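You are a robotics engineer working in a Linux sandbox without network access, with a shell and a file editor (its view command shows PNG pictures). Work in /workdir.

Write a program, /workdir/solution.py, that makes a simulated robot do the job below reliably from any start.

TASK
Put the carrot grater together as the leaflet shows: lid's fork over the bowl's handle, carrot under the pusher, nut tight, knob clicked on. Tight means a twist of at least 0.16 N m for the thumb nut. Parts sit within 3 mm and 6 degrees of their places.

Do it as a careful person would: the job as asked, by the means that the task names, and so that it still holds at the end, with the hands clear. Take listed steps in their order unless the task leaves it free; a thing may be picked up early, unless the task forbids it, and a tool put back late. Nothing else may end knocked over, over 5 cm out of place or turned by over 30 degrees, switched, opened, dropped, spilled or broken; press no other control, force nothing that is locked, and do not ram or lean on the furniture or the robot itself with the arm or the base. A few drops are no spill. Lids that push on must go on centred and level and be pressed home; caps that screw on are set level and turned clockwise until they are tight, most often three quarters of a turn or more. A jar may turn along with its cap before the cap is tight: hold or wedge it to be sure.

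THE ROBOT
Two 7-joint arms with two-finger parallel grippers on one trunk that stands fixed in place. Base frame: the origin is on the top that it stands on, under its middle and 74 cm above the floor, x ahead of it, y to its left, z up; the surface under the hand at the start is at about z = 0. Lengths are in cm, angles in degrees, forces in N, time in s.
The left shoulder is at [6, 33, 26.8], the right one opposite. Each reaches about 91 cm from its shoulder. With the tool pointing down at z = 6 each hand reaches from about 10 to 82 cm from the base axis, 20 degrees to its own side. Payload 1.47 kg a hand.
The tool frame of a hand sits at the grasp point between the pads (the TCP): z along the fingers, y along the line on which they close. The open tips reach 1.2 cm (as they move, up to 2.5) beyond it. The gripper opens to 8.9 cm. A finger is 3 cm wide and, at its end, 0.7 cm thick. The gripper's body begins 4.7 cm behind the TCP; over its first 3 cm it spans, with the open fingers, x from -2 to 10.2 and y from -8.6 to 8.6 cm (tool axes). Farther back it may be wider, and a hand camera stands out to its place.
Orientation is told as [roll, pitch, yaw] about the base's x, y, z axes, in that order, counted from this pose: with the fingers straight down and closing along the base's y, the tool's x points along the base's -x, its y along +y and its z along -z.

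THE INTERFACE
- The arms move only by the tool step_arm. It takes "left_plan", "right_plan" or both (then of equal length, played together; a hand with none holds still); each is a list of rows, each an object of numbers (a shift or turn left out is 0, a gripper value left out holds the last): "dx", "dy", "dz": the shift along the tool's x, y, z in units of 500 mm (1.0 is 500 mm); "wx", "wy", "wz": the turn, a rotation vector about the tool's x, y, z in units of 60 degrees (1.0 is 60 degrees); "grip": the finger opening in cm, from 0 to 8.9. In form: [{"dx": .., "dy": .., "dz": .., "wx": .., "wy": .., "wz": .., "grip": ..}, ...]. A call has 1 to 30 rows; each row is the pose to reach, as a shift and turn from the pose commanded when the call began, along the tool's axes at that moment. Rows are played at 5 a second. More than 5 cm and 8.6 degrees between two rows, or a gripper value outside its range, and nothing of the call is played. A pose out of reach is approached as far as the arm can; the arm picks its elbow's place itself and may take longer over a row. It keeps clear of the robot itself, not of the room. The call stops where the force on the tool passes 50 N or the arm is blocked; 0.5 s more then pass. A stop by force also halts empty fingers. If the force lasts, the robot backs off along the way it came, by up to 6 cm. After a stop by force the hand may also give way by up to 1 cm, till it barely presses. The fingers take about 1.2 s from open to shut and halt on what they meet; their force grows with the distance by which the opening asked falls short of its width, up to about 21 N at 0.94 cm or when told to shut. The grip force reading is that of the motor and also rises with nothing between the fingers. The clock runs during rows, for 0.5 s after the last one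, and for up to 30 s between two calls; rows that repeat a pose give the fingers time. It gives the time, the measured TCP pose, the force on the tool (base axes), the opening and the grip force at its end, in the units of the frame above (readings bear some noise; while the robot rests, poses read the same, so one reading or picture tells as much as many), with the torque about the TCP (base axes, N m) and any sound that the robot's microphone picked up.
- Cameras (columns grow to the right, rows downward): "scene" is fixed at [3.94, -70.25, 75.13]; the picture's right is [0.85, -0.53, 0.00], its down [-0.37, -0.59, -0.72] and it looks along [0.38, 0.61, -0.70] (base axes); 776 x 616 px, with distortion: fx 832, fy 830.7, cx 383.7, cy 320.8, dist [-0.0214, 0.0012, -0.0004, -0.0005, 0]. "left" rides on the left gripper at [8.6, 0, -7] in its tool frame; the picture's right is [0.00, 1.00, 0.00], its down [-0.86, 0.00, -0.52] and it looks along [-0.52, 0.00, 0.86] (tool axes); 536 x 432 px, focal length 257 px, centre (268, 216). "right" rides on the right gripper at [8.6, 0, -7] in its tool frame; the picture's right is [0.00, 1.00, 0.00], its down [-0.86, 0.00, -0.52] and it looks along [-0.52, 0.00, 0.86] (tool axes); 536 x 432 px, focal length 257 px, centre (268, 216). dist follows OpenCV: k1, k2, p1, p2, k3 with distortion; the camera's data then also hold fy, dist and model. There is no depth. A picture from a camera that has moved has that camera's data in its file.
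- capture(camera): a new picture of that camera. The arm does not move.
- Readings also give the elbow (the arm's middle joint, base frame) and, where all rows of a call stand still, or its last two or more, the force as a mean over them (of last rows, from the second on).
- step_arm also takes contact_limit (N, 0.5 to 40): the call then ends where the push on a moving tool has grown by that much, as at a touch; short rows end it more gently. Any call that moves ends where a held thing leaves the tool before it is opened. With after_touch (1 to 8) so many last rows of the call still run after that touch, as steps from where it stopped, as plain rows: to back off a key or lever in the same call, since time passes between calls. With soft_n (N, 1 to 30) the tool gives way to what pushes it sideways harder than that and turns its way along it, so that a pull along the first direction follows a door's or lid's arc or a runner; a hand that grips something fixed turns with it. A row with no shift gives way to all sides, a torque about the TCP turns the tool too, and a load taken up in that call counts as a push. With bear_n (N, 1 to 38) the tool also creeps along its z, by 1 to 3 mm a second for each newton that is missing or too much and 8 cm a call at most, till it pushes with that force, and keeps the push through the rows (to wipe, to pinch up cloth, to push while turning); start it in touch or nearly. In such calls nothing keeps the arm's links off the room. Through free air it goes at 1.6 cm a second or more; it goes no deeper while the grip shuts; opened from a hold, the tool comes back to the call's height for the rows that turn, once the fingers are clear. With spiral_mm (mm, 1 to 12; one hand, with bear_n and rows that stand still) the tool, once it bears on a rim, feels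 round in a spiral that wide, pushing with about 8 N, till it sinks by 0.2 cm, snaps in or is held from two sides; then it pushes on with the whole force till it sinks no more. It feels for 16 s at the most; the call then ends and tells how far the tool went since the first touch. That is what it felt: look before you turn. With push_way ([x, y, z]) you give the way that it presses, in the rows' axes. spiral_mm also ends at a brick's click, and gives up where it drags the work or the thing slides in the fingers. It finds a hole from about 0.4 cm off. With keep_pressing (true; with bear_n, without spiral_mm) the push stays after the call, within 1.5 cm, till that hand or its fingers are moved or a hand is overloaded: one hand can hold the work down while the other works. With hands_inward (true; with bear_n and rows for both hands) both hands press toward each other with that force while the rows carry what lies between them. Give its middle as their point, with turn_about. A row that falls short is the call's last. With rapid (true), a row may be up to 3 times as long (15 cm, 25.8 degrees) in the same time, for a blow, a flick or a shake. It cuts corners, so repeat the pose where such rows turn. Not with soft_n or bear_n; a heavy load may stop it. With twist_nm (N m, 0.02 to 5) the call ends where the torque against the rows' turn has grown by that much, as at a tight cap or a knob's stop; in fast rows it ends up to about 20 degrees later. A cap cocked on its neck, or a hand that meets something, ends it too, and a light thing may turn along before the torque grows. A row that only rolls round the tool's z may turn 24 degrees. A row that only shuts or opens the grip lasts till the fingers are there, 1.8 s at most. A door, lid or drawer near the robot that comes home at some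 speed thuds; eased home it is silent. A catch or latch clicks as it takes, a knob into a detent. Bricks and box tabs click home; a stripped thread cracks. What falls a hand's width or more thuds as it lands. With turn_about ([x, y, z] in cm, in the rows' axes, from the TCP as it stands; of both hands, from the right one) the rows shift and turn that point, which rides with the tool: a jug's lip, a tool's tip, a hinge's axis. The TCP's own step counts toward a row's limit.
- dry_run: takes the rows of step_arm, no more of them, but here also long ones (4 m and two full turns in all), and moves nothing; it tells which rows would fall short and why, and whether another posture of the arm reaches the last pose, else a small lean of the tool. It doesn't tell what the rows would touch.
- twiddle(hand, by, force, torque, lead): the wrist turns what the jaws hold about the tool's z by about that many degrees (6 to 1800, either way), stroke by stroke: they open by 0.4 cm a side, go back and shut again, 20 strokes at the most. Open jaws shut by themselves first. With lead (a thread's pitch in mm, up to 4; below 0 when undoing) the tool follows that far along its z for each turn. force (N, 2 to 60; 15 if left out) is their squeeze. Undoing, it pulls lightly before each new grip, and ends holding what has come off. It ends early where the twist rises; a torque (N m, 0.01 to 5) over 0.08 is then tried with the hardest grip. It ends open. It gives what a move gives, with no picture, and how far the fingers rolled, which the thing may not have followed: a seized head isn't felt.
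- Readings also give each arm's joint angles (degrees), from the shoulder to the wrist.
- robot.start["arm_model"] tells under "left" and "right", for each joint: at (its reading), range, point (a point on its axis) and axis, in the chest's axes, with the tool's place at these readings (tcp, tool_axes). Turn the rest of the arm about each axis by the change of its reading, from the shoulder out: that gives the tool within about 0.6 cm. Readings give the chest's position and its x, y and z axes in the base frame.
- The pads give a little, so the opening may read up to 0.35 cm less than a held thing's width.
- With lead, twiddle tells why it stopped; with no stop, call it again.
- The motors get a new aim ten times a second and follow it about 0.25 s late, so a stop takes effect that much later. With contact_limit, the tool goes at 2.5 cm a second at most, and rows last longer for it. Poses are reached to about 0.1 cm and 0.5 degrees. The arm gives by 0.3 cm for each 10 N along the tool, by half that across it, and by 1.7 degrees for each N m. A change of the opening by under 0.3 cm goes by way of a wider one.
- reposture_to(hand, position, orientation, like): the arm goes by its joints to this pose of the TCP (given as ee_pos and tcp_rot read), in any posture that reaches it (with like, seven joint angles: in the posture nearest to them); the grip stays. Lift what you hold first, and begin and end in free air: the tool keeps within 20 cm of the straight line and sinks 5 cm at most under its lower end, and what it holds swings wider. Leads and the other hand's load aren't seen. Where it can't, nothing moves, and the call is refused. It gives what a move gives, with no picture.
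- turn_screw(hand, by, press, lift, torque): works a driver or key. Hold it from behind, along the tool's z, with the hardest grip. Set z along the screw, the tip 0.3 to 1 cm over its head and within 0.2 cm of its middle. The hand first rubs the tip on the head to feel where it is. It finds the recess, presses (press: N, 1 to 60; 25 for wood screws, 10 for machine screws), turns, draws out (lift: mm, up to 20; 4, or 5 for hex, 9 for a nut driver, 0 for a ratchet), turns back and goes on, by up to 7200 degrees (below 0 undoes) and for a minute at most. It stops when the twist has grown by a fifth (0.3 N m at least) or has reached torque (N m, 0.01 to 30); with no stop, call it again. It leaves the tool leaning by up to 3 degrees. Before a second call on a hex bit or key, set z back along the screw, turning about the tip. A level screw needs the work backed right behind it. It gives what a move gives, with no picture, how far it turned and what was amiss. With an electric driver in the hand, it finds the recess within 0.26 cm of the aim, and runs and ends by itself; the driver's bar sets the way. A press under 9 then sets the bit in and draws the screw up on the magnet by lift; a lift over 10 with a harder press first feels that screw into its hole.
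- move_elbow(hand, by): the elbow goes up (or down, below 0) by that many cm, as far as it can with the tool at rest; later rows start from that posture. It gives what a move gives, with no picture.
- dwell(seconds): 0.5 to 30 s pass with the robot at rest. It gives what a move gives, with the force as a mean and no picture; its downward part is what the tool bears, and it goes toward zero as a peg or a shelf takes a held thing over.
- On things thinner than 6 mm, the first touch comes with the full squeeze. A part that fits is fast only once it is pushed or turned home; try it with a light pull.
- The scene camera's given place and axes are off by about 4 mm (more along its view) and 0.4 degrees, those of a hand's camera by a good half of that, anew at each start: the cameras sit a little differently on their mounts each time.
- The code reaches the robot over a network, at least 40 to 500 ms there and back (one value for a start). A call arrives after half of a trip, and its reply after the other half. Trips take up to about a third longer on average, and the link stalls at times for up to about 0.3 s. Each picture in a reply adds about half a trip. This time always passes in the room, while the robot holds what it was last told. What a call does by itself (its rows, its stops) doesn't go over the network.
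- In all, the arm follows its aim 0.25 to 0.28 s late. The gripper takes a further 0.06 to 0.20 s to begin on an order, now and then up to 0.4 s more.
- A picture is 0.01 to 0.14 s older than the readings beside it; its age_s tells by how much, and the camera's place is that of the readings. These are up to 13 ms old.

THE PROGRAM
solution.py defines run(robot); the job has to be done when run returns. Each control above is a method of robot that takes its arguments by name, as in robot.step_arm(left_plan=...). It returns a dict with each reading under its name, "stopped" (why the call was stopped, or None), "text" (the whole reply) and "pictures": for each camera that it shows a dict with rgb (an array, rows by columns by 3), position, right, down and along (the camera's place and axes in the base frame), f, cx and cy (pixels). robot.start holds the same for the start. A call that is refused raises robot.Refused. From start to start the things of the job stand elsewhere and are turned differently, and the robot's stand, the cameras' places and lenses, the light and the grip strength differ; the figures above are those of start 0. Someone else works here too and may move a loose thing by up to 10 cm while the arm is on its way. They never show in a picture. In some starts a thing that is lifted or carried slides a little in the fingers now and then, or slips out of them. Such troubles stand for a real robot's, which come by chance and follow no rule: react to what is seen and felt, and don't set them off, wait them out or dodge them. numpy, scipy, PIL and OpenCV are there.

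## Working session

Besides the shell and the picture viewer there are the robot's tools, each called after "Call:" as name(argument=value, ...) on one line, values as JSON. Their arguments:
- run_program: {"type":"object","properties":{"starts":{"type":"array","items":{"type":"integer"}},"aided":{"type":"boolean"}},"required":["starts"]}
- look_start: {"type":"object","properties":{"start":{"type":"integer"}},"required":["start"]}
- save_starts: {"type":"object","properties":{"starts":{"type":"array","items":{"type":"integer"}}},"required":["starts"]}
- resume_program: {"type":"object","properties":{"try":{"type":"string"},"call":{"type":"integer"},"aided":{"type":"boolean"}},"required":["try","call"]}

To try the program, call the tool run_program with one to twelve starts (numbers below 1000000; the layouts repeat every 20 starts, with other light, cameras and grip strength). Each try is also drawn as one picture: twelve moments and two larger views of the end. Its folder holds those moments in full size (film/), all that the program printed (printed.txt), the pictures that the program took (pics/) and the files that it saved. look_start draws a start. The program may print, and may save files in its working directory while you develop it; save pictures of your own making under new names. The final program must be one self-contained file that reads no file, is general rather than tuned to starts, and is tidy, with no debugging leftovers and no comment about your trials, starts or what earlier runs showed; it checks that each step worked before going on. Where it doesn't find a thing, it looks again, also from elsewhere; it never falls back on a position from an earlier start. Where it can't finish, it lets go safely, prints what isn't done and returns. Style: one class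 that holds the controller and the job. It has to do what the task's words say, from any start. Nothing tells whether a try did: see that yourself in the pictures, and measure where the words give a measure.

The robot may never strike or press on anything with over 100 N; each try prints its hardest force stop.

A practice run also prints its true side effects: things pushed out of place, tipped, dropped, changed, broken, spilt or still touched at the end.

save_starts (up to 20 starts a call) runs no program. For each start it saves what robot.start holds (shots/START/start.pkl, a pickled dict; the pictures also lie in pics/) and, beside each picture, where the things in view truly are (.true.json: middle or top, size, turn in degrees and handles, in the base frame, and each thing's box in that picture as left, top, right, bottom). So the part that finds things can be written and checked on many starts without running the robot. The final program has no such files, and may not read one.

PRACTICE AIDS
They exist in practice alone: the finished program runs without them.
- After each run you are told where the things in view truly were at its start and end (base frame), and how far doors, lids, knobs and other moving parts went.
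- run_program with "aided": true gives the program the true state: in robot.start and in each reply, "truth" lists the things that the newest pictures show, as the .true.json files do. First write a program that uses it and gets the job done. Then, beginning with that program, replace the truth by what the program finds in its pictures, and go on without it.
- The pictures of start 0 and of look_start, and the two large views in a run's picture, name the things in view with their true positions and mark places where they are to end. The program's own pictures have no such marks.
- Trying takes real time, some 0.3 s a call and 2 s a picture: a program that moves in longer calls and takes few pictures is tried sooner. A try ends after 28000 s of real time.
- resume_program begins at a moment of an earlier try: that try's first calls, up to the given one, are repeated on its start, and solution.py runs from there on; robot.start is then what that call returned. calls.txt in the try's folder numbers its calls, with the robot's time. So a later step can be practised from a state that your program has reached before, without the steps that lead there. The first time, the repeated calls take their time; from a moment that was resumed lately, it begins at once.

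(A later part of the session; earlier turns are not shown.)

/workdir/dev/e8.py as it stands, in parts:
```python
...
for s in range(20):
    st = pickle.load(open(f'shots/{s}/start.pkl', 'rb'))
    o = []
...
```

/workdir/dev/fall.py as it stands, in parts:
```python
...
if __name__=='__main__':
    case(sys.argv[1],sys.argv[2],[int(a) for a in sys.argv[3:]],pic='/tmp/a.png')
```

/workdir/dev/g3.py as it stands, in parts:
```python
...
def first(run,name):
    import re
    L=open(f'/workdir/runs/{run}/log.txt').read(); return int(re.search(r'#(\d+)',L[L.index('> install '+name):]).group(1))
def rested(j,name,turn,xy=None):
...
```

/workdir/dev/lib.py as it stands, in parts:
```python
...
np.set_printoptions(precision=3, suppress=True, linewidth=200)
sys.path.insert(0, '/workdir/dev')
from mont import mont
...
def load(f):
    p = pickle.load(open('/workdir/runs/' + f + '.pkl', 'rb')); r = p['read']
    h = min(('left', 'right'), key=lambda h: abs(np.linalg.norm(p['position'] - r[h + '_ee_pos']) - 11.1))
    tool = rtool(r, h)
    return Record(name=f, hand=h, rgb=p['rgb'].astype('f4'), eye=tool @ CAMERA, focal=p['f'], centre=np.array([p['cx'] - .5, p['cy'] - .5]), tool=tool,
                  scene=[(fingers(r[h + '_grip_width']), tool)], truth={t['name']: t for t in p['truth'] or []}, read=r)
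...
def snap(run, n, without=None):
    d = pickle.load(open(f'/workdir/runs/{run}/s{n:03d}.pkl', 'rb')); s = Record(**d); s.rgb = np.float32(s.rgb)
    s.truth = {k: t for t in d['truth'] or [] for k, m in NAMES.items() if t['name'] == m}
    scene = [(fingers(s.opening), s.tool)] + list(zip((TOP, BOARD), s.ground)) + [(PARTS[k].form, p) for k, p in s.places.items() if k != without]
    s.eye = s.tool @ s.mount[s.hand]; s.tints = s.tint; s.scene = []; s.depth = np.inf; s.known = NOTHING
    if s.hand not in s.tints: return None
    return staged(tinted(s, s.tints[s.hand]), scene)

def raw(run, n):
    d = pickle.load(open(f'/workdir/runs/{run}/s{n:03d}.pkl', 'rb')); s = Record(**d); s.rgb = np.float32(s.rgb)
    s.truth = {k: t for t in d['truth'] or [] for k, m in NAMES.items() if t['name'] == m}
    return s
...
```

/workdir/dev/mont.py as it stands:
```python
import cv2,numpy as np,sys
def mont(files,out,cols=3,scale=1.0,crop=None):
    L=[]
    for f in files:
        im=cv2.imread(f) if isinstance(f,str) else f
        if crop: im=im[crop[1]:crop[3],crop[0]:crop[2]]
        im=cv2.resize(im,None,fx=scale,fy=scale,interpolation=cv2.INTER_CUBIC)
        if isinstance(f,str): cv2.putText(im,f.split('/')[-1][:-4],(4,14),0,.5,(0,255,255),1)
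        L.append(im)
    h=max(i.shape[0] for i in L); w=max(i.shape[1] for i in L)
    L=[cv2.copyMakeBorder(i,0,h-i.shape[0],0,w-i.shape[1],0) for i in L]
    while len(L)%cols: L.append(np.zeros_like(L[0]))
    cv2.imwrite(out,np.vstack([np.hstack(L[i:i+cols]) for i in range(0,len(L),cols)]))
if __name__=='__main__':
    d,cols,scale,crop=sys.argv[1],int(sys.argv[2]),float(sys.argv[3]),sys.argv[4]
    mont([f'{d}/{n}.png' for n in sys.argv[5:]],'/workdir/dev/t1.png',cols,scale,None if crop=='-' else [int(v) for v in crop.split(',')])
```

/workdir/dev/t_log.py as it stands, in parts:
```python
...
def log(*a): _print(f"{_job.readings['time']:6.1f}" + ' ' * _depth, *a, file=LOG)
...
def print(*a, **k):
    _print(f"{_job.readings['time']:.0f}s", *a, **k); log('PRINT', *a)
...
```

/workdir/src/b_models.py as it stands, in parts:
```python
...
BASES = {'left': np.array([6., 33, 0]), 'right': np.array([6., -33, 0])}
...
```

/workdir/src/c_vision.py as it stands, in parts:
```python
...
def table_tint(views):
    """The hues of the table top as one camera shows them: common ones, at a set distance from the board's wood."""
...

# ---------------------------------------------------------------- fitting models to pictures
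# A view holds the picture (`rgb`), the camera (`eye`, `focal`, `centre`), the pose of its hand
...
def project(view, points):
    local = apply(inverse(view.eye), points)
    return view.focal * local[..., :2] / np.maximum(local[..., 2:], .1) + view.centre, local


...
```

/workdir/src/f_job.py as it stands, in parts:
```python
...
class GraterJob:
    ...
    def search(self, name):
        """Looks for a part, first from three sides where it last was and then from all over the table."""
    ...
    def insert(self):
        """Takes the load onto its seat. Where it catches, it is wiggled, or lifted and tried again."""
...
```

Call:
save_starts(starts=[1060,1061,1062,1063,1064,1065,1066,1067,1068,1069,1070,1071,1072,1073,1074,1075,1076,1077,1078,1079])

```text
shots/1060: start.pkl, pics/000_scene.true.json, pics/000_right.true.json, pics/000_left.true.json
shots/1061: start.pkl, pics/000_scene.true.json, pics/000_right.true.json, pics/000_left.true.json
shots/1062: start.pkl, pics/000_scene.true.json, pics/000_right.true.json, pics/000_left.true.json
shots/1063: start.pkl, pics/000_scene.true.json, pics/000_right.true.json, pics/000_left.true.json
shots/1064: start.pkl, pics/000_scene.true.json, pics/000_right.true.json, pics/000_left.true.json
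shots/1065: start.pkl, pics/000_scene.true.json, pics/000_right.true.json, pics/000_left.true.json
shots/1066: start.pkl, pics/000_scene.true.json, pics/000_right.true.json, pics/000_left.true.json
shots/1067: start.pkl, pics/000_scene.true.json, pics/000_right.true.json, pics/000_left.true.json
shots/1068: start.pkl, pics/000_scene.true.json, pics/000_right.true.json, pics/000_left.true.json
shots/1069: start.pkl, pics/000_scene.true.json, pics/000_right.true.json, pics/000_left.true.json
shots/1070: start.pkl, pics/000_scene.true.json, pics/000_right.true.json, pics/000_left.true.json
shots/1071: start.pkl, pics/000_scene.true.json, pics/000_right.true.json, pics/000_left.true.json
shots/1072: start.pkl, pics/000_scene.true.json, pics/000_right.true.json, pics/000_left.true.json
shots/1073: start.pkl, pics/000_scene.true.json, pics/000_right.true.json, pics/000_left.true.json
shots/1074: start.pkl, pics/000_scene.true.json, pics/000_right.true.json, pics/000_left.true.json
shots/1075: start.pkl, pics/000_scene.true.json, pics/000_right.true.json, pics/000_left.true.json
shots/1076: start.pkl, pics/000_scene.true.json, pics/000_right.true.json, pics/000_left.true.json
shots/1077: start.pkl, pics/000_scene.true.json, pics/000_right.true.json, pics/000_left.true.json
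shots/1078: start.pkl, pics/000_scene.true.json, pics/000_right.true.json, pics/000_left.true.json
shots/1079: start.pkl, pics/000_scene.true.json, pics/000_right.true.json, pics/000_left.true.json
```

Call:
save_starts(starts=[1080,1081,1082,1083,1084,1085,1086,1087,1088,1089,1090,1091,1092,1093,1094,1095,1096,1097,1098,1099])

```text
shots/1080: start.pkl, pics/000_scene.true.json, pics/000_right.true.json, pics/000_left.true.json
shots/1081: start.pkl, pics/000_scene.true.json, pics/000_right.true.json, pics/000_left.true.json
shots/1082: start.pkl, pics/000_scene.true.json, pics/000_right.true.json, pics/000_left.true.json
shots/1083: start.pkl, pics/000_scene.true.json, pics/000_right.true.json, pics/000_left.true.json
shots/1084: start.pkl, pics/000_scene.true.json, pics/000_right.true.json, pics/000_left.true.json
shots/1085: start.pkl, pics/000_scene.true.json, pics/000_right.true.json, pics/000_left.true.json
shots/1086: start.pkl, pics/000_scene.true.json, pics/000_right.true.json, pics/000_left.true.json
shots/1087: start.pkl, pics/000_scene.true.json, pics/000_right.true.json, pics/000_left.true.json
shots/1088: start.pkl, pics/000_scene.true.json, pics/000_right.true.json, pics/000_left.true.json
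shots/1089: start.pkl, pics/000_scene.true.json, pics/000_right.true.json, pics/000_left.true.json
shots/1090: start.pkl, pics/000_scene.true.json, pics/000_right.true.json, pics/000_left.true.json
shots/1091: start.pkl, pics/000_scene.true.json, pics/000_right.true.json, pics/000_left.true.json
shots/1092: start.pkl, pics/000_scene.true.json, pics/000_right.true.json, pics/000_left.true.json
shots/1093: start.pkl, pics/000_scene.true.json, pics/000_right.true.json, pics/000_left.true.json
shots/1094: start.pkl, pics/000_scene.true.json, pics/000_right.true.json, pics/000_left.true.json
shots/1095: start.pkl, pics/000_scene.true.json, pics/000_right.true.json, pics/000_left.true.json
shots/1096: start.pkl, pics/000_scene.true.json, pics/000_right.true.json, pics/000_left.true.json
shots/1097: start.pkl, pics/000_scene.true.json, pics/000_right.true.json, pics/000_left.true.json
shots/1098: start.pkl, pics/000_scene.true.json, pics/000_right.true.json, pics/000_left.true.json
shots/1099: start.pkl, pics/000_scene.true.json, pics/000_right.true.json, pics/000_left.true.json
```

```bash
cd /workdir; export OMP_NUM_THREADS=1 OPENBLAS_NUM_THREADS=1; cat > /tmp/r6.py <<'E'
import sys,os; sys.path.insert(0,'/workdir/dev')
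from lib import *
np.set_printoptions(precision=2,suppress=True,sign=' ',floatmode='fixed')
R=[];K=[];I=[]
for d in sorted(glob.glob('/workdir/shots/1???')):
    st=pickle.load(open(d+'/start.pkl','rb'))
    for h in BASES:
        rgb=np.float32(st['pictures'][h]['rgb']); t=table_tint([Record(rgb=rgb)])
        g=rgb.mean(2); noise=np.median(abs(g-cv2.blur(g,(3,3))))*1.5
        gr=np.hypot(cv2.Sobel(g,5,1,0),cv2.Sobel(g,5,0,1)); g2=cv2.GaussianBlur(g,(0,0),2); gr2=np.hypot(cv2.Sobel(g2,5,1,0),cv2.Sobel(g2,5,0,1))
        R.append(np.r_[t,noise,np.percentile(gr,99.5)/np.percentile(gr2,99.5),(rgb.max(2)>253).mean()]); K.append(os.path.basename(d)+h[0]); I.append(np.uint8(rgb[...,::-1]))
R=np.array(R); print(len(R)); print(np.percentile(R,[0,1,5,25,50,75,95,99,100],axis=0))
sel=[]
for c in range(6):
    o=np.argsort(R[:,c]); print(c,[(K[i],round(R[i,c],2)) for i in list(o[:3])+list(o[-3:])]); sel+=[o[0],o[-1]]
ims=[]
for i in sel: im=I[i].copy(); cv2.putText(im,K[i],(10,30),0,1,(0,0,255),2); ims.append(im)
cv2.imwrite('/tmp/a.png',np.vstack([np.hstack(ims[i:i+4]) for i in (0,4,8)]))
E
python3 /tmp/r6.py
```

```text
200
[[-0.18 -0.20  4.58  0.78  1.79  0.00]
 [-0.16 -0.19  4.61  0.78  1.88  0.00]
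 [-0.13 -0.17  4.70  0.83  1.97  0.00]
 [-0.10 -0.13  4.83  0.89  2.27  0.00]
 [-0.07 -0.10  4.92  1.00  2.54  0.00]
 [-0.06 -0.07  5.03  1.06  2.81  0.00]
 [-0.03 -0.05  5.13  1.22  3.23  0.02]
 [ 0.02 -0.01  5.19  1.28  3.38  0.14]
 [ 0.02  0.04  5.35  1.33  3.70  0.21]]
0 [('1067r', np.float64(-0.18)), ('1082r', np.float64(-0.18)), ('1096r', np.float64(-0.16)), ('1005r', np.float64(0.02)), ('1063l', np.float64(0.02)), ('1032r', np.float64(0.02))]
1 [('1044l', np.float64(-0.2)), ('1032r', np.float64(-0.2)), ('1065r', np.float64(-0.19)), ('1015l', np.float64(-0.01)), ('1096l', np.float64(-0.01)), ('1096r', np.float64(0.04))]
2 [('1094r', np.float64(4.58)), ('1077r', np.float64(4.6)), ('1028r', np.float64(4.61)), ('1082l', np.float64(5.19)), ('1089l', np.float64(5.25)), ('1042l', np.float64(5.35))]
3 [('1073l', np.float64(0.78)), ('1024l', np.float64(0.78)), ('1088l', np.float64(0.78)), ('1064r', np.float64(1.28)), ('1048r', np.float64(1.33)), ('1072r', np.float64(1.33))]
4 [('1024l', np.float64(1.79)), ('1070r', np.float64(1.8)), ('1060r', np.float64(1.88)), ('1091l', np.float64(3.38)), ('1018l', np.float64(3.41)), ('1081l', np.float64(3.7))]
5 [('1001r', np.float64(0.0)), ('1003l', np.float64(0.0)), ('1005l', np.float64(0.0)), ('1042l', np.float64(0.14)), ('1068r', np.float64(0.17)), ('1072r', np.float64(0.21))]
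```

View /tmp/a.png

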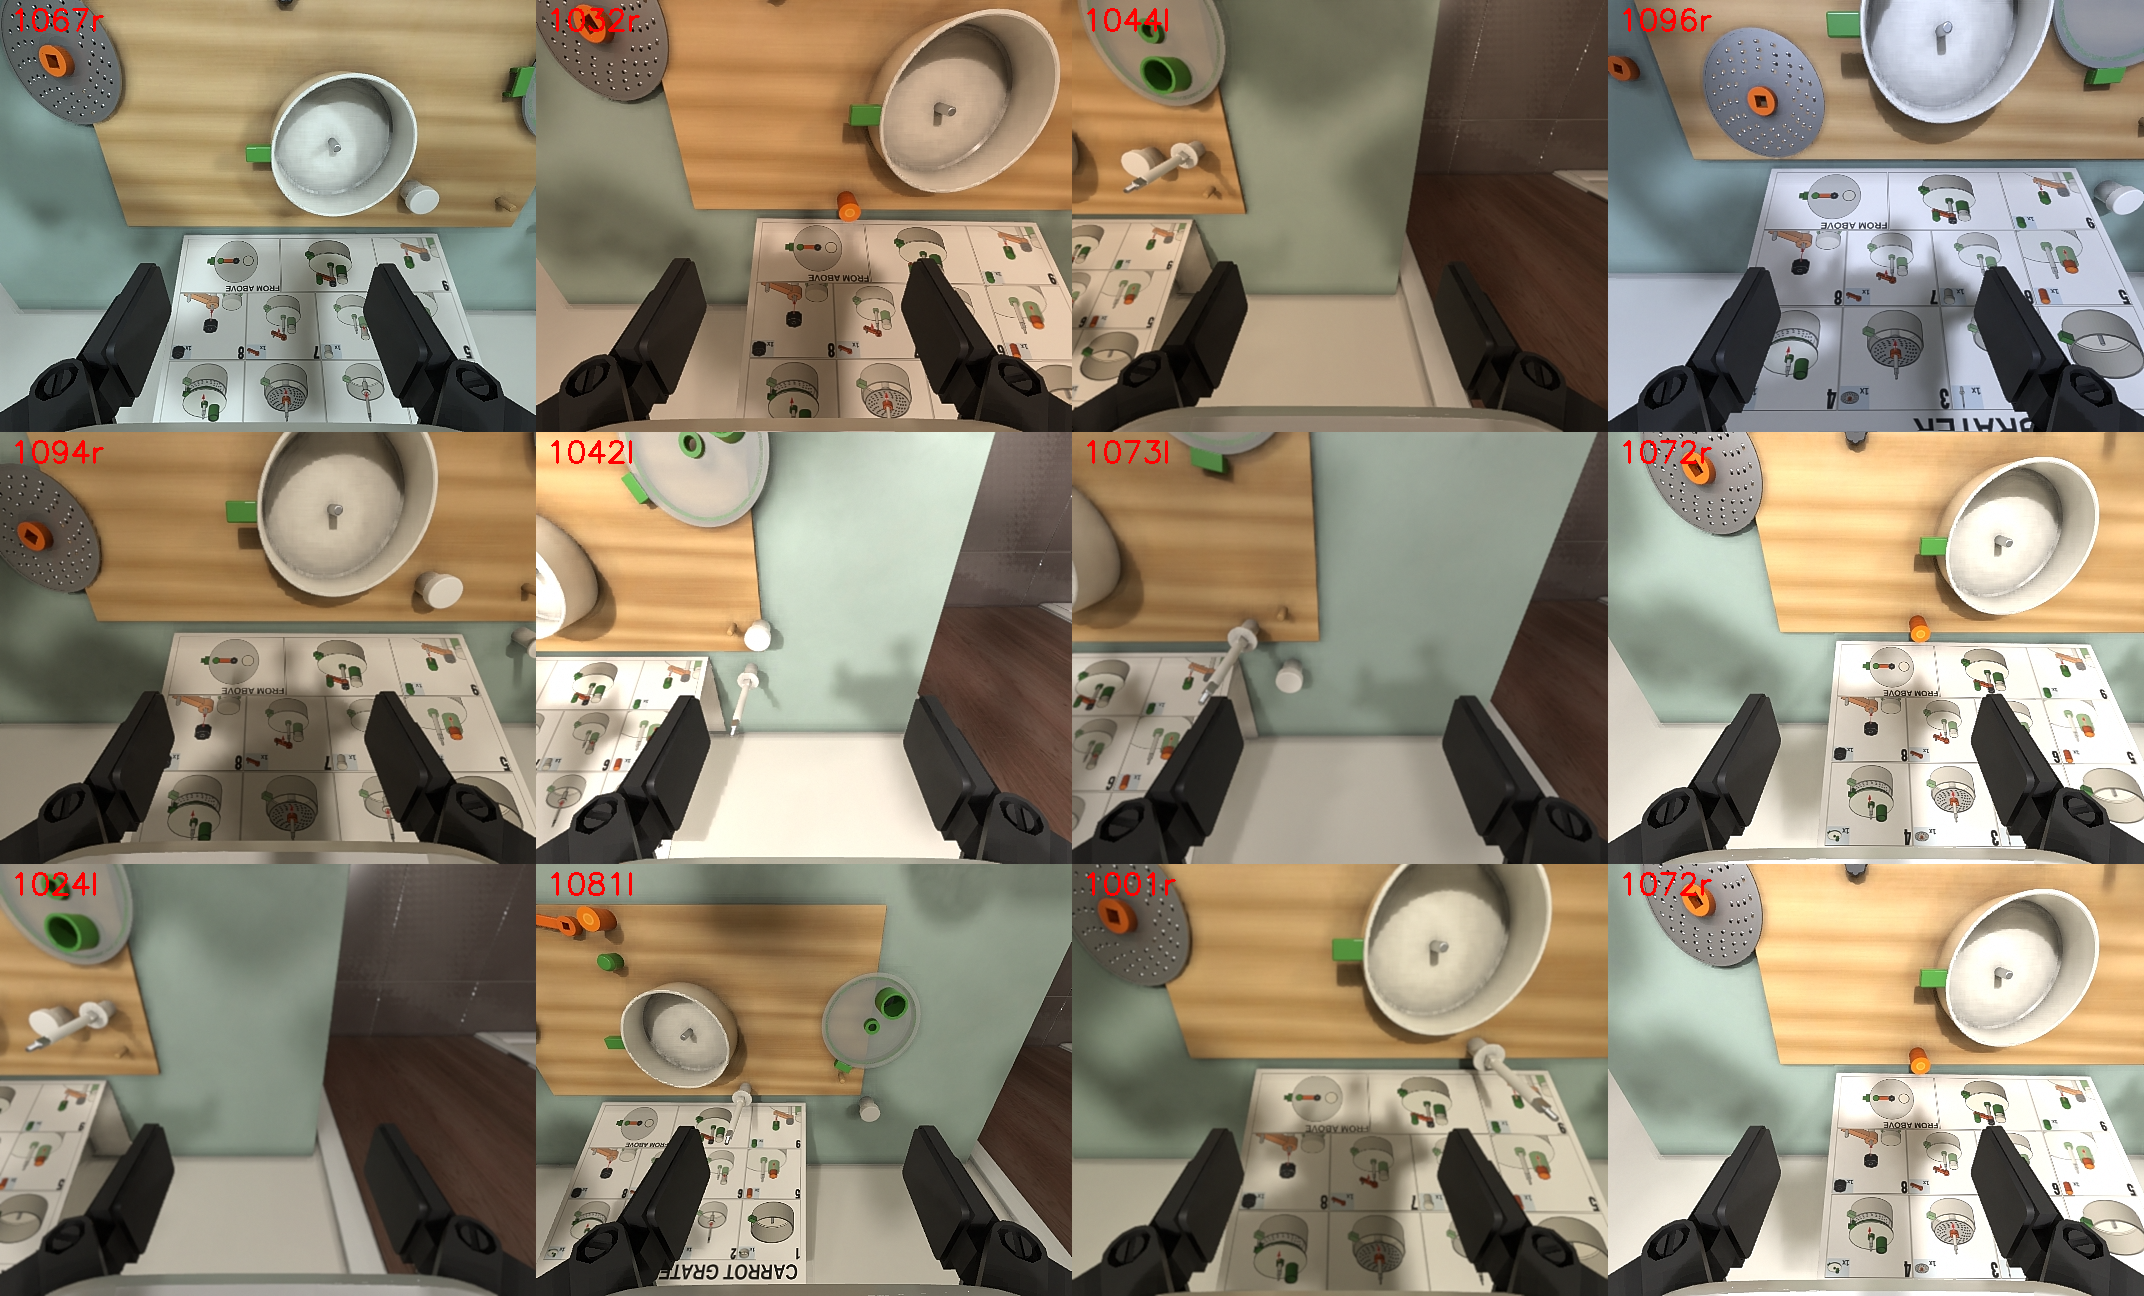

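```bash
cd /workdir; export OMP_NUM_THREADS=1 OPENBLAS_NUM_THREADS=1; for s in 80 81 85 89 95; do echo == $s; sed -n '/TEST DROP crank/,$p' runs/038_start$s/log.txt | grep -v reaches | grep "#\|settle\|plan" | head -7 | cut -c1-170; done; cat > /tmp/r7.py <<'E'
import sys,re; sys.path.insert(0,'/workdir/dev')
from lib import *
ims=[]
for st in (80,85,89,95):
    run=f'038_start{st}'; L=open(f'/workdir/runs/{run}/log.txt').read(); L=L[L.index('TEST DROP crank'):]
    n=int(re.search(r'#(\d+)',L).group(1)); row=[]
    for i in range(3):
        s=raw(run,n+i); v=snap(run,n+i); t=s.truth.get('crank') or t
        c=project(v,np.array(t['centre']))[0].astype(int).clip(45,(490,386)); r=45
        row.append(cv2.resize(v.rgb[c[1]-r:c[1]+r,c[0]-r:c[0]+r,::-1].clip(0,255).astype('u1'),None,fx=4,fy=4,interpolation=cv2.INTER_CUBIC))
    ims.append(np.vstack(row))
cv2.imwrite('/tmp/a.png',np.hstack(ims))
E
python3 /tmp/r7.py
```

```text
== 80
 652.4    #64 right [41.95  2.1  23.73] h-22 t-15 TRUE [26.4, -5.8, 2.0] y-83.0 t90
 656.5    #65 right [41.17  5.4  23.74] h47 t-15 TRUE [26.4, -5.8, 2.0] y-83.0 t90
 660.6    #66 right [37.86  5.77 23.7 ] h117 t-15 TRUE [26.4, -5.8, 2.0] y-83.0 t90
 660.6     settle rec [27.52 -2.88  2.47] y-90.8 l94.8 <3> = fit([27.36 -2.9   2.27] y-88.2 l91.1 s0.70 e284 sc1.09) 
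 660.6     settle rec [27.36 -2.91  2.26] y-87.1 l91.2 <3> = fit([27.36 -2.91  2.27] y-88.1 l91.1 s0.70 e284 sc1.09) 
 660.6     settle rec [27.36 -2.9   2.27] y-87.9 l91.5 <3> = fit([27.36 -2.91  2.27] y-88.1 l91.1 s0.70 e284 sc1.09) 
 698.8    #67 right [30.22 -3.73 23.62] h-15 t-15 TRUE [26.4, -5.8, 2.0] y-83.0 t90
== 81
 680.4    #65 left [38.12  0.47 23.58] h-112 t-15 TRUE [22.6, -2.8, 2.3] y-22.0 t0
 685.2    #66 left [41.36  1.27 23.68] h-42 t-15 TRUE [22.6, -2.8, 2.3] y-22.0 t0
 689.9    #67 left [41.81  4.64 23.66] h28 t-15 TRUE [22.6, -2.8, 2.3] y-22.0 t0
 689.9     settle rec [20.18 -1.71  1.02] y-21.6 l4.2 <3> = fit([20.12 -1.78  1.03] y-21.4 l0.0 s0.52 e333 sc0.89) 
 689.9     settle rec [20.15 -1.78  1.09] y-21.3 l0.0 <3> = fit([20.12 -1.78  1.03] y-21.4 l0.0 s0.52 e333 sc0.89) 
 689.9     settle rec [20.22 -1.78  1.12] y-21.0 l1.2 <3> = fit([20.12 -1.78  1.03] y-21.4 l0.0 s0.52 e333 sc0.88) 
 689.9   plan crank = plan(left [20.12 -1.78  3.77] h-21 t-0 -> [39.22  3.24 17.35] h-90 t-0 spare 2.2 cost 0.5) 
== 85
 557.2    #61 right [ 41.23 -18.8   23.69] h-44 t-15 TRUE [24.1, -16.7, 2.0] y-34.0 t90
 561.3    #62 right [ 41.79 -15.35  23.66] h26 t-15 TRUE [24.1, -16.7, 2.0] y-34.0 t90
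 565.4    #63 right [ 38.82 -13.75  23.71] h96 t-15 TRUE [24.1, -16.7, 2.0] y-34.0 t90
 565.4     settle rec [ 23.76 -14.25   3.07] y-59.3 l90.9 <3> = fit([ 23.08 -14.88   0.99] y-43.7 l0.0 s0.25 e358 sc0.51) 
 565.4     settle rec [ 23.21 -14.54   1.91] y-38.4 l90.1 <3> = fit([ 22.58 -14.89   1.01] y-36.4 l0.0 s0.27 e366 sc0.51) 
 565.4     settle rec [ 22.45 -14.14   1.95] y-36.5 l90.1 <3> = fit([ 22.44 -14.14   1.94] y-36.7 l89.4 s0.62 e297 sc0.98) 
 602.7    #64 right [ 25.21 -15.19  23.64] h-21 t-15 TRUE [24.1, -16.7, 2.0] y-34.0 t90
== 89
 591.6    #63 right [ 39.12 -20.7   23.63] h-45 t-15 TRUE [37.5, -44.1, 2.0] y-146.0 t90
 595.8    #64 right [ 39.81 -17.33  23.64] h25 t-15 TRUE [37.5, -44.1, 2.0] y-146.0 t90
 600.0    #65 right [ 36.8  -15.62  23.66] h95 t-15 TRUE [37.5, -44.1, 2.0] y-146.0 t90
 600.0     settle rec [ 40.27 -43.21   3.17] h-149 t-1 <3> = fit([ 40.25 -42.79   1.01] y-137.6 l0.0 s0.27 e436 sc0.54) 
 600.0     settle rec [ 40.49 -43.68   2.22] y-150.5 l91.3 <3> = fit([ 40.49 -43.68   2.22] y-150.5 l91.3 s0.73 e396 sc1.13) 
 600.0     settle rec [ 40.49 -43.68   2.23] y-150.5 l91.4 <3> = fit([ 40.49 -43.68   2.23] y-150.5 l91.3 s0.73 e396 sc1.13) 
 639.1    #66 right [ 40.58 -46.66  23.63] h-87 t-15 TRUE [37.5, -44.1, 2.0] y-146.0 t90
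== 95
 736.1    #73 right [42.09 -3.28 23.69] h-27 t-15 TRUE [22.4, -19.8, 2.0] y-77.0 t90
 740.2    #74 right [41.6   0.09 23.82] h43 t-15 TRUE [22.4, -19.8, 2.0] y-77.0 t90
 744.3    #75 right [38.31  0.76 23.69] h113 t-15 TRUE [22.4, -19.8, 2.0] y-77.0 t90
 744.3     settle rec [ 21.4  -17.11   1.84] y-77.8 l0.0 <3> = fit([ 21.5  -17.03   1.89] y-78.4 l5.4 s0.44 e377 sc0.75) 
 744.3     settle rec [ 21.34 -17.     3.5 ] h-77 t4 <3> = fit([ 20.87 -17.55   1.19] y-76.0 l0.0 s0.37 e352 sc0.66) 
 744.3     settle rec [ 21.21 -17.07   3.3 ] h-70 t-4 <3> = fit([ 21.19 -17.06   3.36] y-90.7 l164.7 s0.58 e312 sc0.95) 
 782.4    #76 right [ 23.94 -18.22  23.63] h-23 t-15 TRUE [22.4, -19.8, 2.0] y-77.0 t90
```

View /tmp/a.png

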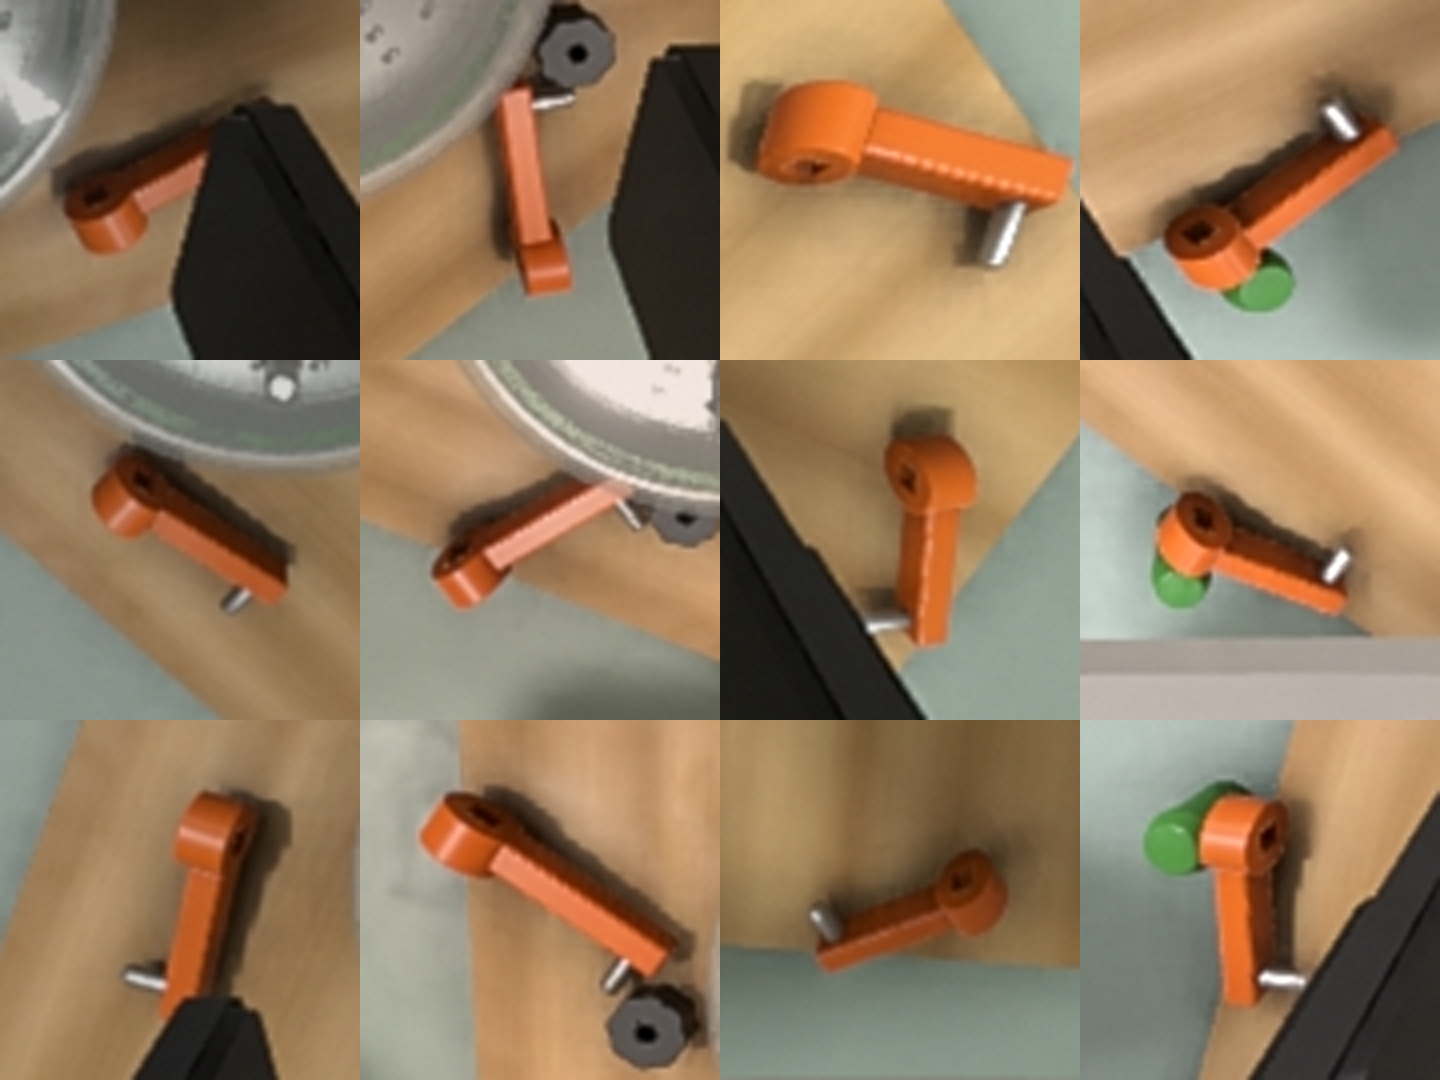

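```bash
cd /workdir; cat > dev/lg <<'E'
#!/bin/bash
# usage: lg run from to [n]
sed -n "/$2/,/$3/p" /workdir/runs/$1/log.txt | grep -v "reaches\|> look_over\|look_over =\|> let_go" | sed -E "s/stopped in row ([0-9]+) \([a-z]+ hand\): //; s/\{'contact_limit': ([0-9.]+)\}/c\1/; s/fit_held rec rec \[[^]]*\] [hy][-0-9.]+ [tl][-0-9.]+ <1> [0-9.]+ = /held /; s/settle (rec )?(\[[^]]*\] [yh][-0-9.]+ [lt][-0-9.]+ )?/settle /; s/ T \[[^]]*\]//; s/touch; the[a-z ]*/touch /; s/ +/ /g" | cut -c1-${W:-170} | head -${4:-100}
E
dev/lg 038_start87 "TEST DROP" "XXX" 400 | grep -v "travel\|ease\|refit bowl <1>" | head -95
```

```text
 186.9 PRINT TEST DROP spindle from [52.51 19.22 22.25] y96.7 l97.5
 192.0 set_grip left 0 = None 0.01 F 20.9
 202.1 PRINT Trouble: the spindle slipped out of the fingers.
 202.1 > install spindle
 202.1 > pick spindle
 202.1 > search spindle
 208.5 #20 left [61.55 9.01 23.66] h-91 t-15 TRUE [48.1, 42.2, 0.8] y-21.0 t105
 218.1 #21 left [63.64 14.25 23.69] h49 t-15 TRUE [48.1, 42.2, 0.8] y-21.0 t105
 218.1 settle <2> = fit([55.61 32.04 14.24] y-167.8 l141.4 s0.37 e205 sc0.72) 
 218.1 settle <2> = fit([54.12 33.15 12.09] y-179.7 l142.0 s0.37 e219 sc0.71) 
 218.1 settle <2> = fit([55.36 29.92 13.36] y131.9 l130.2 s0.41 e197 sc0.73) 
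 218.1 locate spindle <2> True = True 
 218.1 search = True 
 218.1 plan spindle = plan(left [53.69 31.74 13.49] h133 t40 -> [47.77 26.47 3.71] h-77 t8 spare 2.2 cost 0.5 DETOUR) 
 243.8 #22 left [53.7 31.67 20.57] h132 t40
 243.8 settle <1> = fit([55.81 29.68 13.03] y136.5 l134.3 s0.04 e237 sc0.04) 
 243.8 PRINT Trouble: the spindle is not where it was.
 243.8 > install spindle
 243.8 > pick spindle
 243.8 > search spindle
 259.4 #23 left [56.21 27.09 23.77] h-73 t-15 TRUE [48.1, 42.2, 0.8] y-21.0 t105
 264.4 #24 left [58.29 29.77 23.65] h-4 t-15 TRUE [48.1, 42.2, 0.8] y-21.0 t105
 269.2 #25 left [56.61 32.66 23.72] h66 t-15 TRUE [48.1, 42.2, 0.8] y-21.0 t105
 269.2 settle <3> = fit([50.2 37.53 0. ] y90.4 l0.0 s0.19 e655 sc0.29) 
 269.2 settle <3> = fit([47.28 34.76 3.12] y82.3 l97.7 s0.42 e572 sc0.80) 
 269.2 settle <3> = fit([47.34 34.88 2.28] y83.5 l97.7 s0.67 e541 sc1.08) 
 269.2 locate spindle <3> True = True 
 269.2 search = True 
 269.2 plan spindle = plan(left [48.52 45.26 1.91] h84 t63 -> [ 39.2 -15.93 12.21] h-90 t-35 spare 2.2 cost 1.6) 
 294.8 #26 left [48.55 45.18 6.88] h83 t63 TRUE [48.1, 42.2, 0.8] y-21.0 t105
 294.8 settle <1> = fit([47.4 34.58 2.3 ] y79.8 l98.4 s0.57 e312 sc0.86) 
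 294.8 plan spindle = plan(left [48.47 44.97 1.8 ] h84 t63 -> [ 38.27 -16.52 12.21] h-26 t-35 spare 2.2 cost 0.9) 
 302.3 #27 left [48.49 45.02 1.93] h84 t63 TRUE [48.1, 42.2, 0.8] y-21.0 t105
 305.0 set_grip left 0 = None 1.14 F 27.5
 307.8 #28 left [48.5 44.97 6.82] h84 t63 TRUE [48.2, 42.1, 5.8] y-22.0 t105
 307.8 held fit([-5.13 -0.03 9.12] y176.6 l144.4 s0.52 e168) moved [-0.08 -0.03 -0.04 0.23 -0.45 0.08]
 307.8 > insert 
 332.3 #29 left [ 38.22 -16.5 16.9 ] h-26 t-36 TRUE [39.5, -17.1, 14.3] y-66.0 t6
 332.3 held fit([-5.12 -0.04 9.13] y176.6 l144.6 s0.53 e169) moved [ 0.01 -0. 0.01 0. 0.25 0.02]
 339.0 play left <29> = False c2.5 at [ 38.2 -16.47 15.4 ] h-26 t-36 off [ 0. -0. -3.43] F [1.2, -0.8, 0.4] g 1.14 touch H [ 0.03 -0.03 3.19]
 340.5 #30 left [ 38.03 -16.46 16.82] h-26 t-36 TRUE [39.4, -17.1, 14.2] y-66.0 t6
 340.5 held fit([-5.14 -0.03 9.12] y176.6 l144.6 s0.52 e171) moved [-0.02 0. -0.01 0.02 -0. -0.08]
 346.8 play left <28> = False c2.5 at [ 38.25 -16.46 15.37] h-26 t-36 off [-0.06 -0.02 -3.4 ] F [-0.6, 0.1, 0.6] g 1.14 touch H [ 0.09 -0.02 3.16]
 348.2 #31 left [ 38.29 -16.5 16.85] h-26 t-35 TRUE [39.6, -17.1, 14.2] y-66.0 t6
 348.2 held fit([-5.17 -0.07 9.1 ] y177.1 l144.6 s0.55 e179) moved [-0.03 -0.03 -0.02 0.16 -0.06 0.02]
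 354.6 play left <28> = False c2.5 at [ 38.24 -16.59 15.37] h-26 t-36 off [-0.1 0.11 -3.41] F [0.1, -0.2, 1.4] g 1.14 touch H [ 0.03 -0.06 3.16]
 356.1 #32 left [ 38.14 -16.51 16.82] h-26 t-36 TRUE [39.5, -17.2, 14.2] y-66.0 t6
 356.1 held fit([-5.18 -0.12 9.1 ] y177.7 l144.6 s0.56 e180) moved [-0.01 -0.05 0. 0.13 0.07 0.19]
 361.9 play left <28> = False c2.5 at [ 38.2 -16.45 15.39] h-24 t-35 off [ 0.04 -0.11 -3.42] F [0.0, -0.3, -0.6] g 1.14 touch H [-0.05 0.07 3.17]
 363.4 #33 left [ 38.22 -16.58 16.98] h-24 t-35 TRUE [39.5, -17.2, 14.3] y-65.0 t6
 363.4 held fit([-5.19 -0.11 9.09] y177.5 l144.5 s0.58 e171) moved [-0.01 0. -0. -0.07 -0.1 0.01]
 369.7 play left <30> = False c2.5 at [ 38.49 -16.7 15.35] h-25 t-35 off [-0.14 0.12 -3.38] F [0.8, -0.2, 0.8] g 1.14 touch H [ 0.21 -0.17 3.13]
 371.2 #34 left [ 38.34 -16.62 16.85] h-25 t-35 TRUE [39.6, -17.3, 14.2] y-66.0 t6
 371.2 held fit([-5.19 -0.14 9.09] y178.0 l144.6 s0.56 e177) moved [-0. -0.03 -0. 0.11 0.09 0.15]
 377.3 play left <28> = False c2.5 at [ 38.24 -16.47 15.4 ] h-27 t-35 off [ 0.03 -0.06 -3.43] F [0.0, 0.1, -0.7] g 1.14 touch H [-0.02 0.06 3.18]
 378.8 #35 left [ 38.27 -16.4 16.99] h-27 t-35 TRUE [39.6, -17.1, 14.3] y-68.0 t6
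 378.8 held fit([-5.16 -0.16 9.11] y178.2 l144.8 s0.56 e177) moved [ 0.02 -0.02 0.02 0.03 0.18 0.11]
 384.6 play left <26> = False c2.5 at [ 38.32 -16.49 15.4 ] h-25 t-35 off [-0.05 0.06 -3.42] F [-0.5, 1.0, 0.2] g 1.14 touch H [0.13 0.06 3.17]
 386.1 #36 left [ 38.22 -16.44 16.93] h-25 t-35 TRUE [39.5, -17.1, 14.3] y-66.0 t6
 386.1 held fit([-5.19 -0.16 9.1 ] y178.0 l144.6 s0.56 e173) moved [-0.03 0. -0.01 -0.08 -0.21 0.01]
 392.5 play left <29> = False c2.5 at [ 38.22 -16.56 15.4 ] h-25 t-36 off [-0.02 -0.08 -3.42] F [-0.3, 0.4, 0.5] g 1.14 touch H [ 0.01 -0.03 3.17]
 393.9 #37 left [ 38.3 -16.54 16.84] h-25 t-36 TRUE [39.6, -17.2, 14.2] y-66.0 t6
 393.9 held fit([-5.58 -0.21 7.85] y178.8 l141.7 s0.57 e177) moved [-0.38 -0.05 -1.25 0.46 -2.92 -0.32]
 398.6 play left <28> = False c2.5 at [ 38.6 -16.75 15.25] h-25 t-38 off [-0.09 0.04 -4.08] F [0.8, -0.6, 1.3] g 1.14 touch H [-0.15 0.05 3.83]
 400.1 #38 left [ 38.55 -16.67 16.81] h-25 t-38 TRUE [40.0, -17.4, 14.2] y-66.0 t4
 400.1 held fit([-5.58 -0.23 7.84] y179.0 l141.5 s0.55 e170) moved [-0. -0.02 -0.01 0.05 -0.13 0.07]
 404.9 play left <30> = False c2.5 at [ 38.8 -16.75 15.23] h-22 t-38 off [-0.08 -0.07 -4.07] F [0.5, -0.1, 0.6] g 1.14 touch H [0.04 0.07 3.82]
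 406.4 #39 left [ 38.76 -16.81 16.64] h-22 t-38 TRUE [40.2, -17.4, 14.1] y-63.0 t4
 406.4 held fit([-7.51 -0.31 7.13] y-180.0 l130.4 s0.57 e108) moved [ -1.93 -0.07 -0.7 1.01 -11.13 -0.74]
 416.1 play left <28> = True c2.5 at [ 38.9 -16.89 11.93] h-25 t-50 off [-0.03 -0.01 -0.03] F [-0.3, -0.4, -0.3] g 1.14 H [ 0.31 -0.09 -0.21]
 426.8 #40 left [ 39.14 -17.06 22.99] h-60 t-0 TRUE [41.5, -18.4, 9.5] y-67.0 t0
 432.0 #41 left [ 39.09 -17.06 23.12] h15 t0 TRUE [41.5, -18.4, 9.5] y-67.0 t0
 437.1 #42 left [ 39.21 -16.95 22.96] h90 t-0 TRUE [41.5, -18.4, 9.5] y-67.0 t0
 437.1 refit bowl <3> = True fit([ 39.18 -16.96 1. ] y-90.1 l0.0 s0.80 e1156)
 437.1 look_over = <3> 
 437.1 height_over_seat spindle <3> <2> = inf fit([ 39.13 -17.06 1.89] y13.8 l0.9 s0.29 e707)
 437.1 sits spindle = False 
 437.1 PRINT Trouble: the spindle does not sit in its place.
 437.1 > install spindle
 437.1 > pick spindle
 437.1 > search spindle
 457.0 #43 right [ 41.24 -19.1 23.7 ] h-44 t-15 TRUE [41.5, -18.4, 9.5] y-67.0 t0
 461.8 #44 right [ 41.76 -15.67 23.6 ] h26 t-15 TRUE [41.5, -18.4, 9.5] y-67.0 t0
 466.7 #45 right [ 38.73 -14.01 23.54] h96 t-15 TRUE [41.5, -18.4, 9.5] y-67.0 t0
 466.7 settle <3> = fit([ 33.81 -16.2 -0.49] y141.1 l0.0 s0.19 e617 sc0.25) 
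 466.7 settle <3> = fit([ 37.47 -24.48 8.11] y118.9 l97.7 s0.23 e686 sc0.24) 
 466.7 settle <3> = fit([ 30.57 -10.15 9.1 ] y-68.4 l97.7 s0.23 e782 sc0.30) 
 466.7 locate spindle <3> True = False 
 483.5 #46 right [38.46 -6.33 26.57] h20 t-31 TRUE [41.5, -18.4, 9.5] y-67.0 t0
 483.5 settle <1> = fit([ 35.7 -15.93 10.36] y112.5 l99.6 s0.19 e239 sc0.35) 
 483.5 settle <1> = fit([ 26.98 -21.17 6.21] y34.3 l97.7 s0.20 e199 sc0.20) 
 483.5 settle <1> = fit([ 34.75 -18.24 9.8 ] y105.7 l97.7 s0.21 e252 sc0.24) 
 483.5 locate spindle <1> True = False 
 490.4 #47 right [23.29 -6.98 26.09] h30 t-10 TRUE [41.5, -18.4, 9.5] y-67.0 t0
 490.4 settle <1> = fit([ 35.91 -14.5 4.34] y-167.5 l52.0 s0.22 e262 sc0.41) 
```

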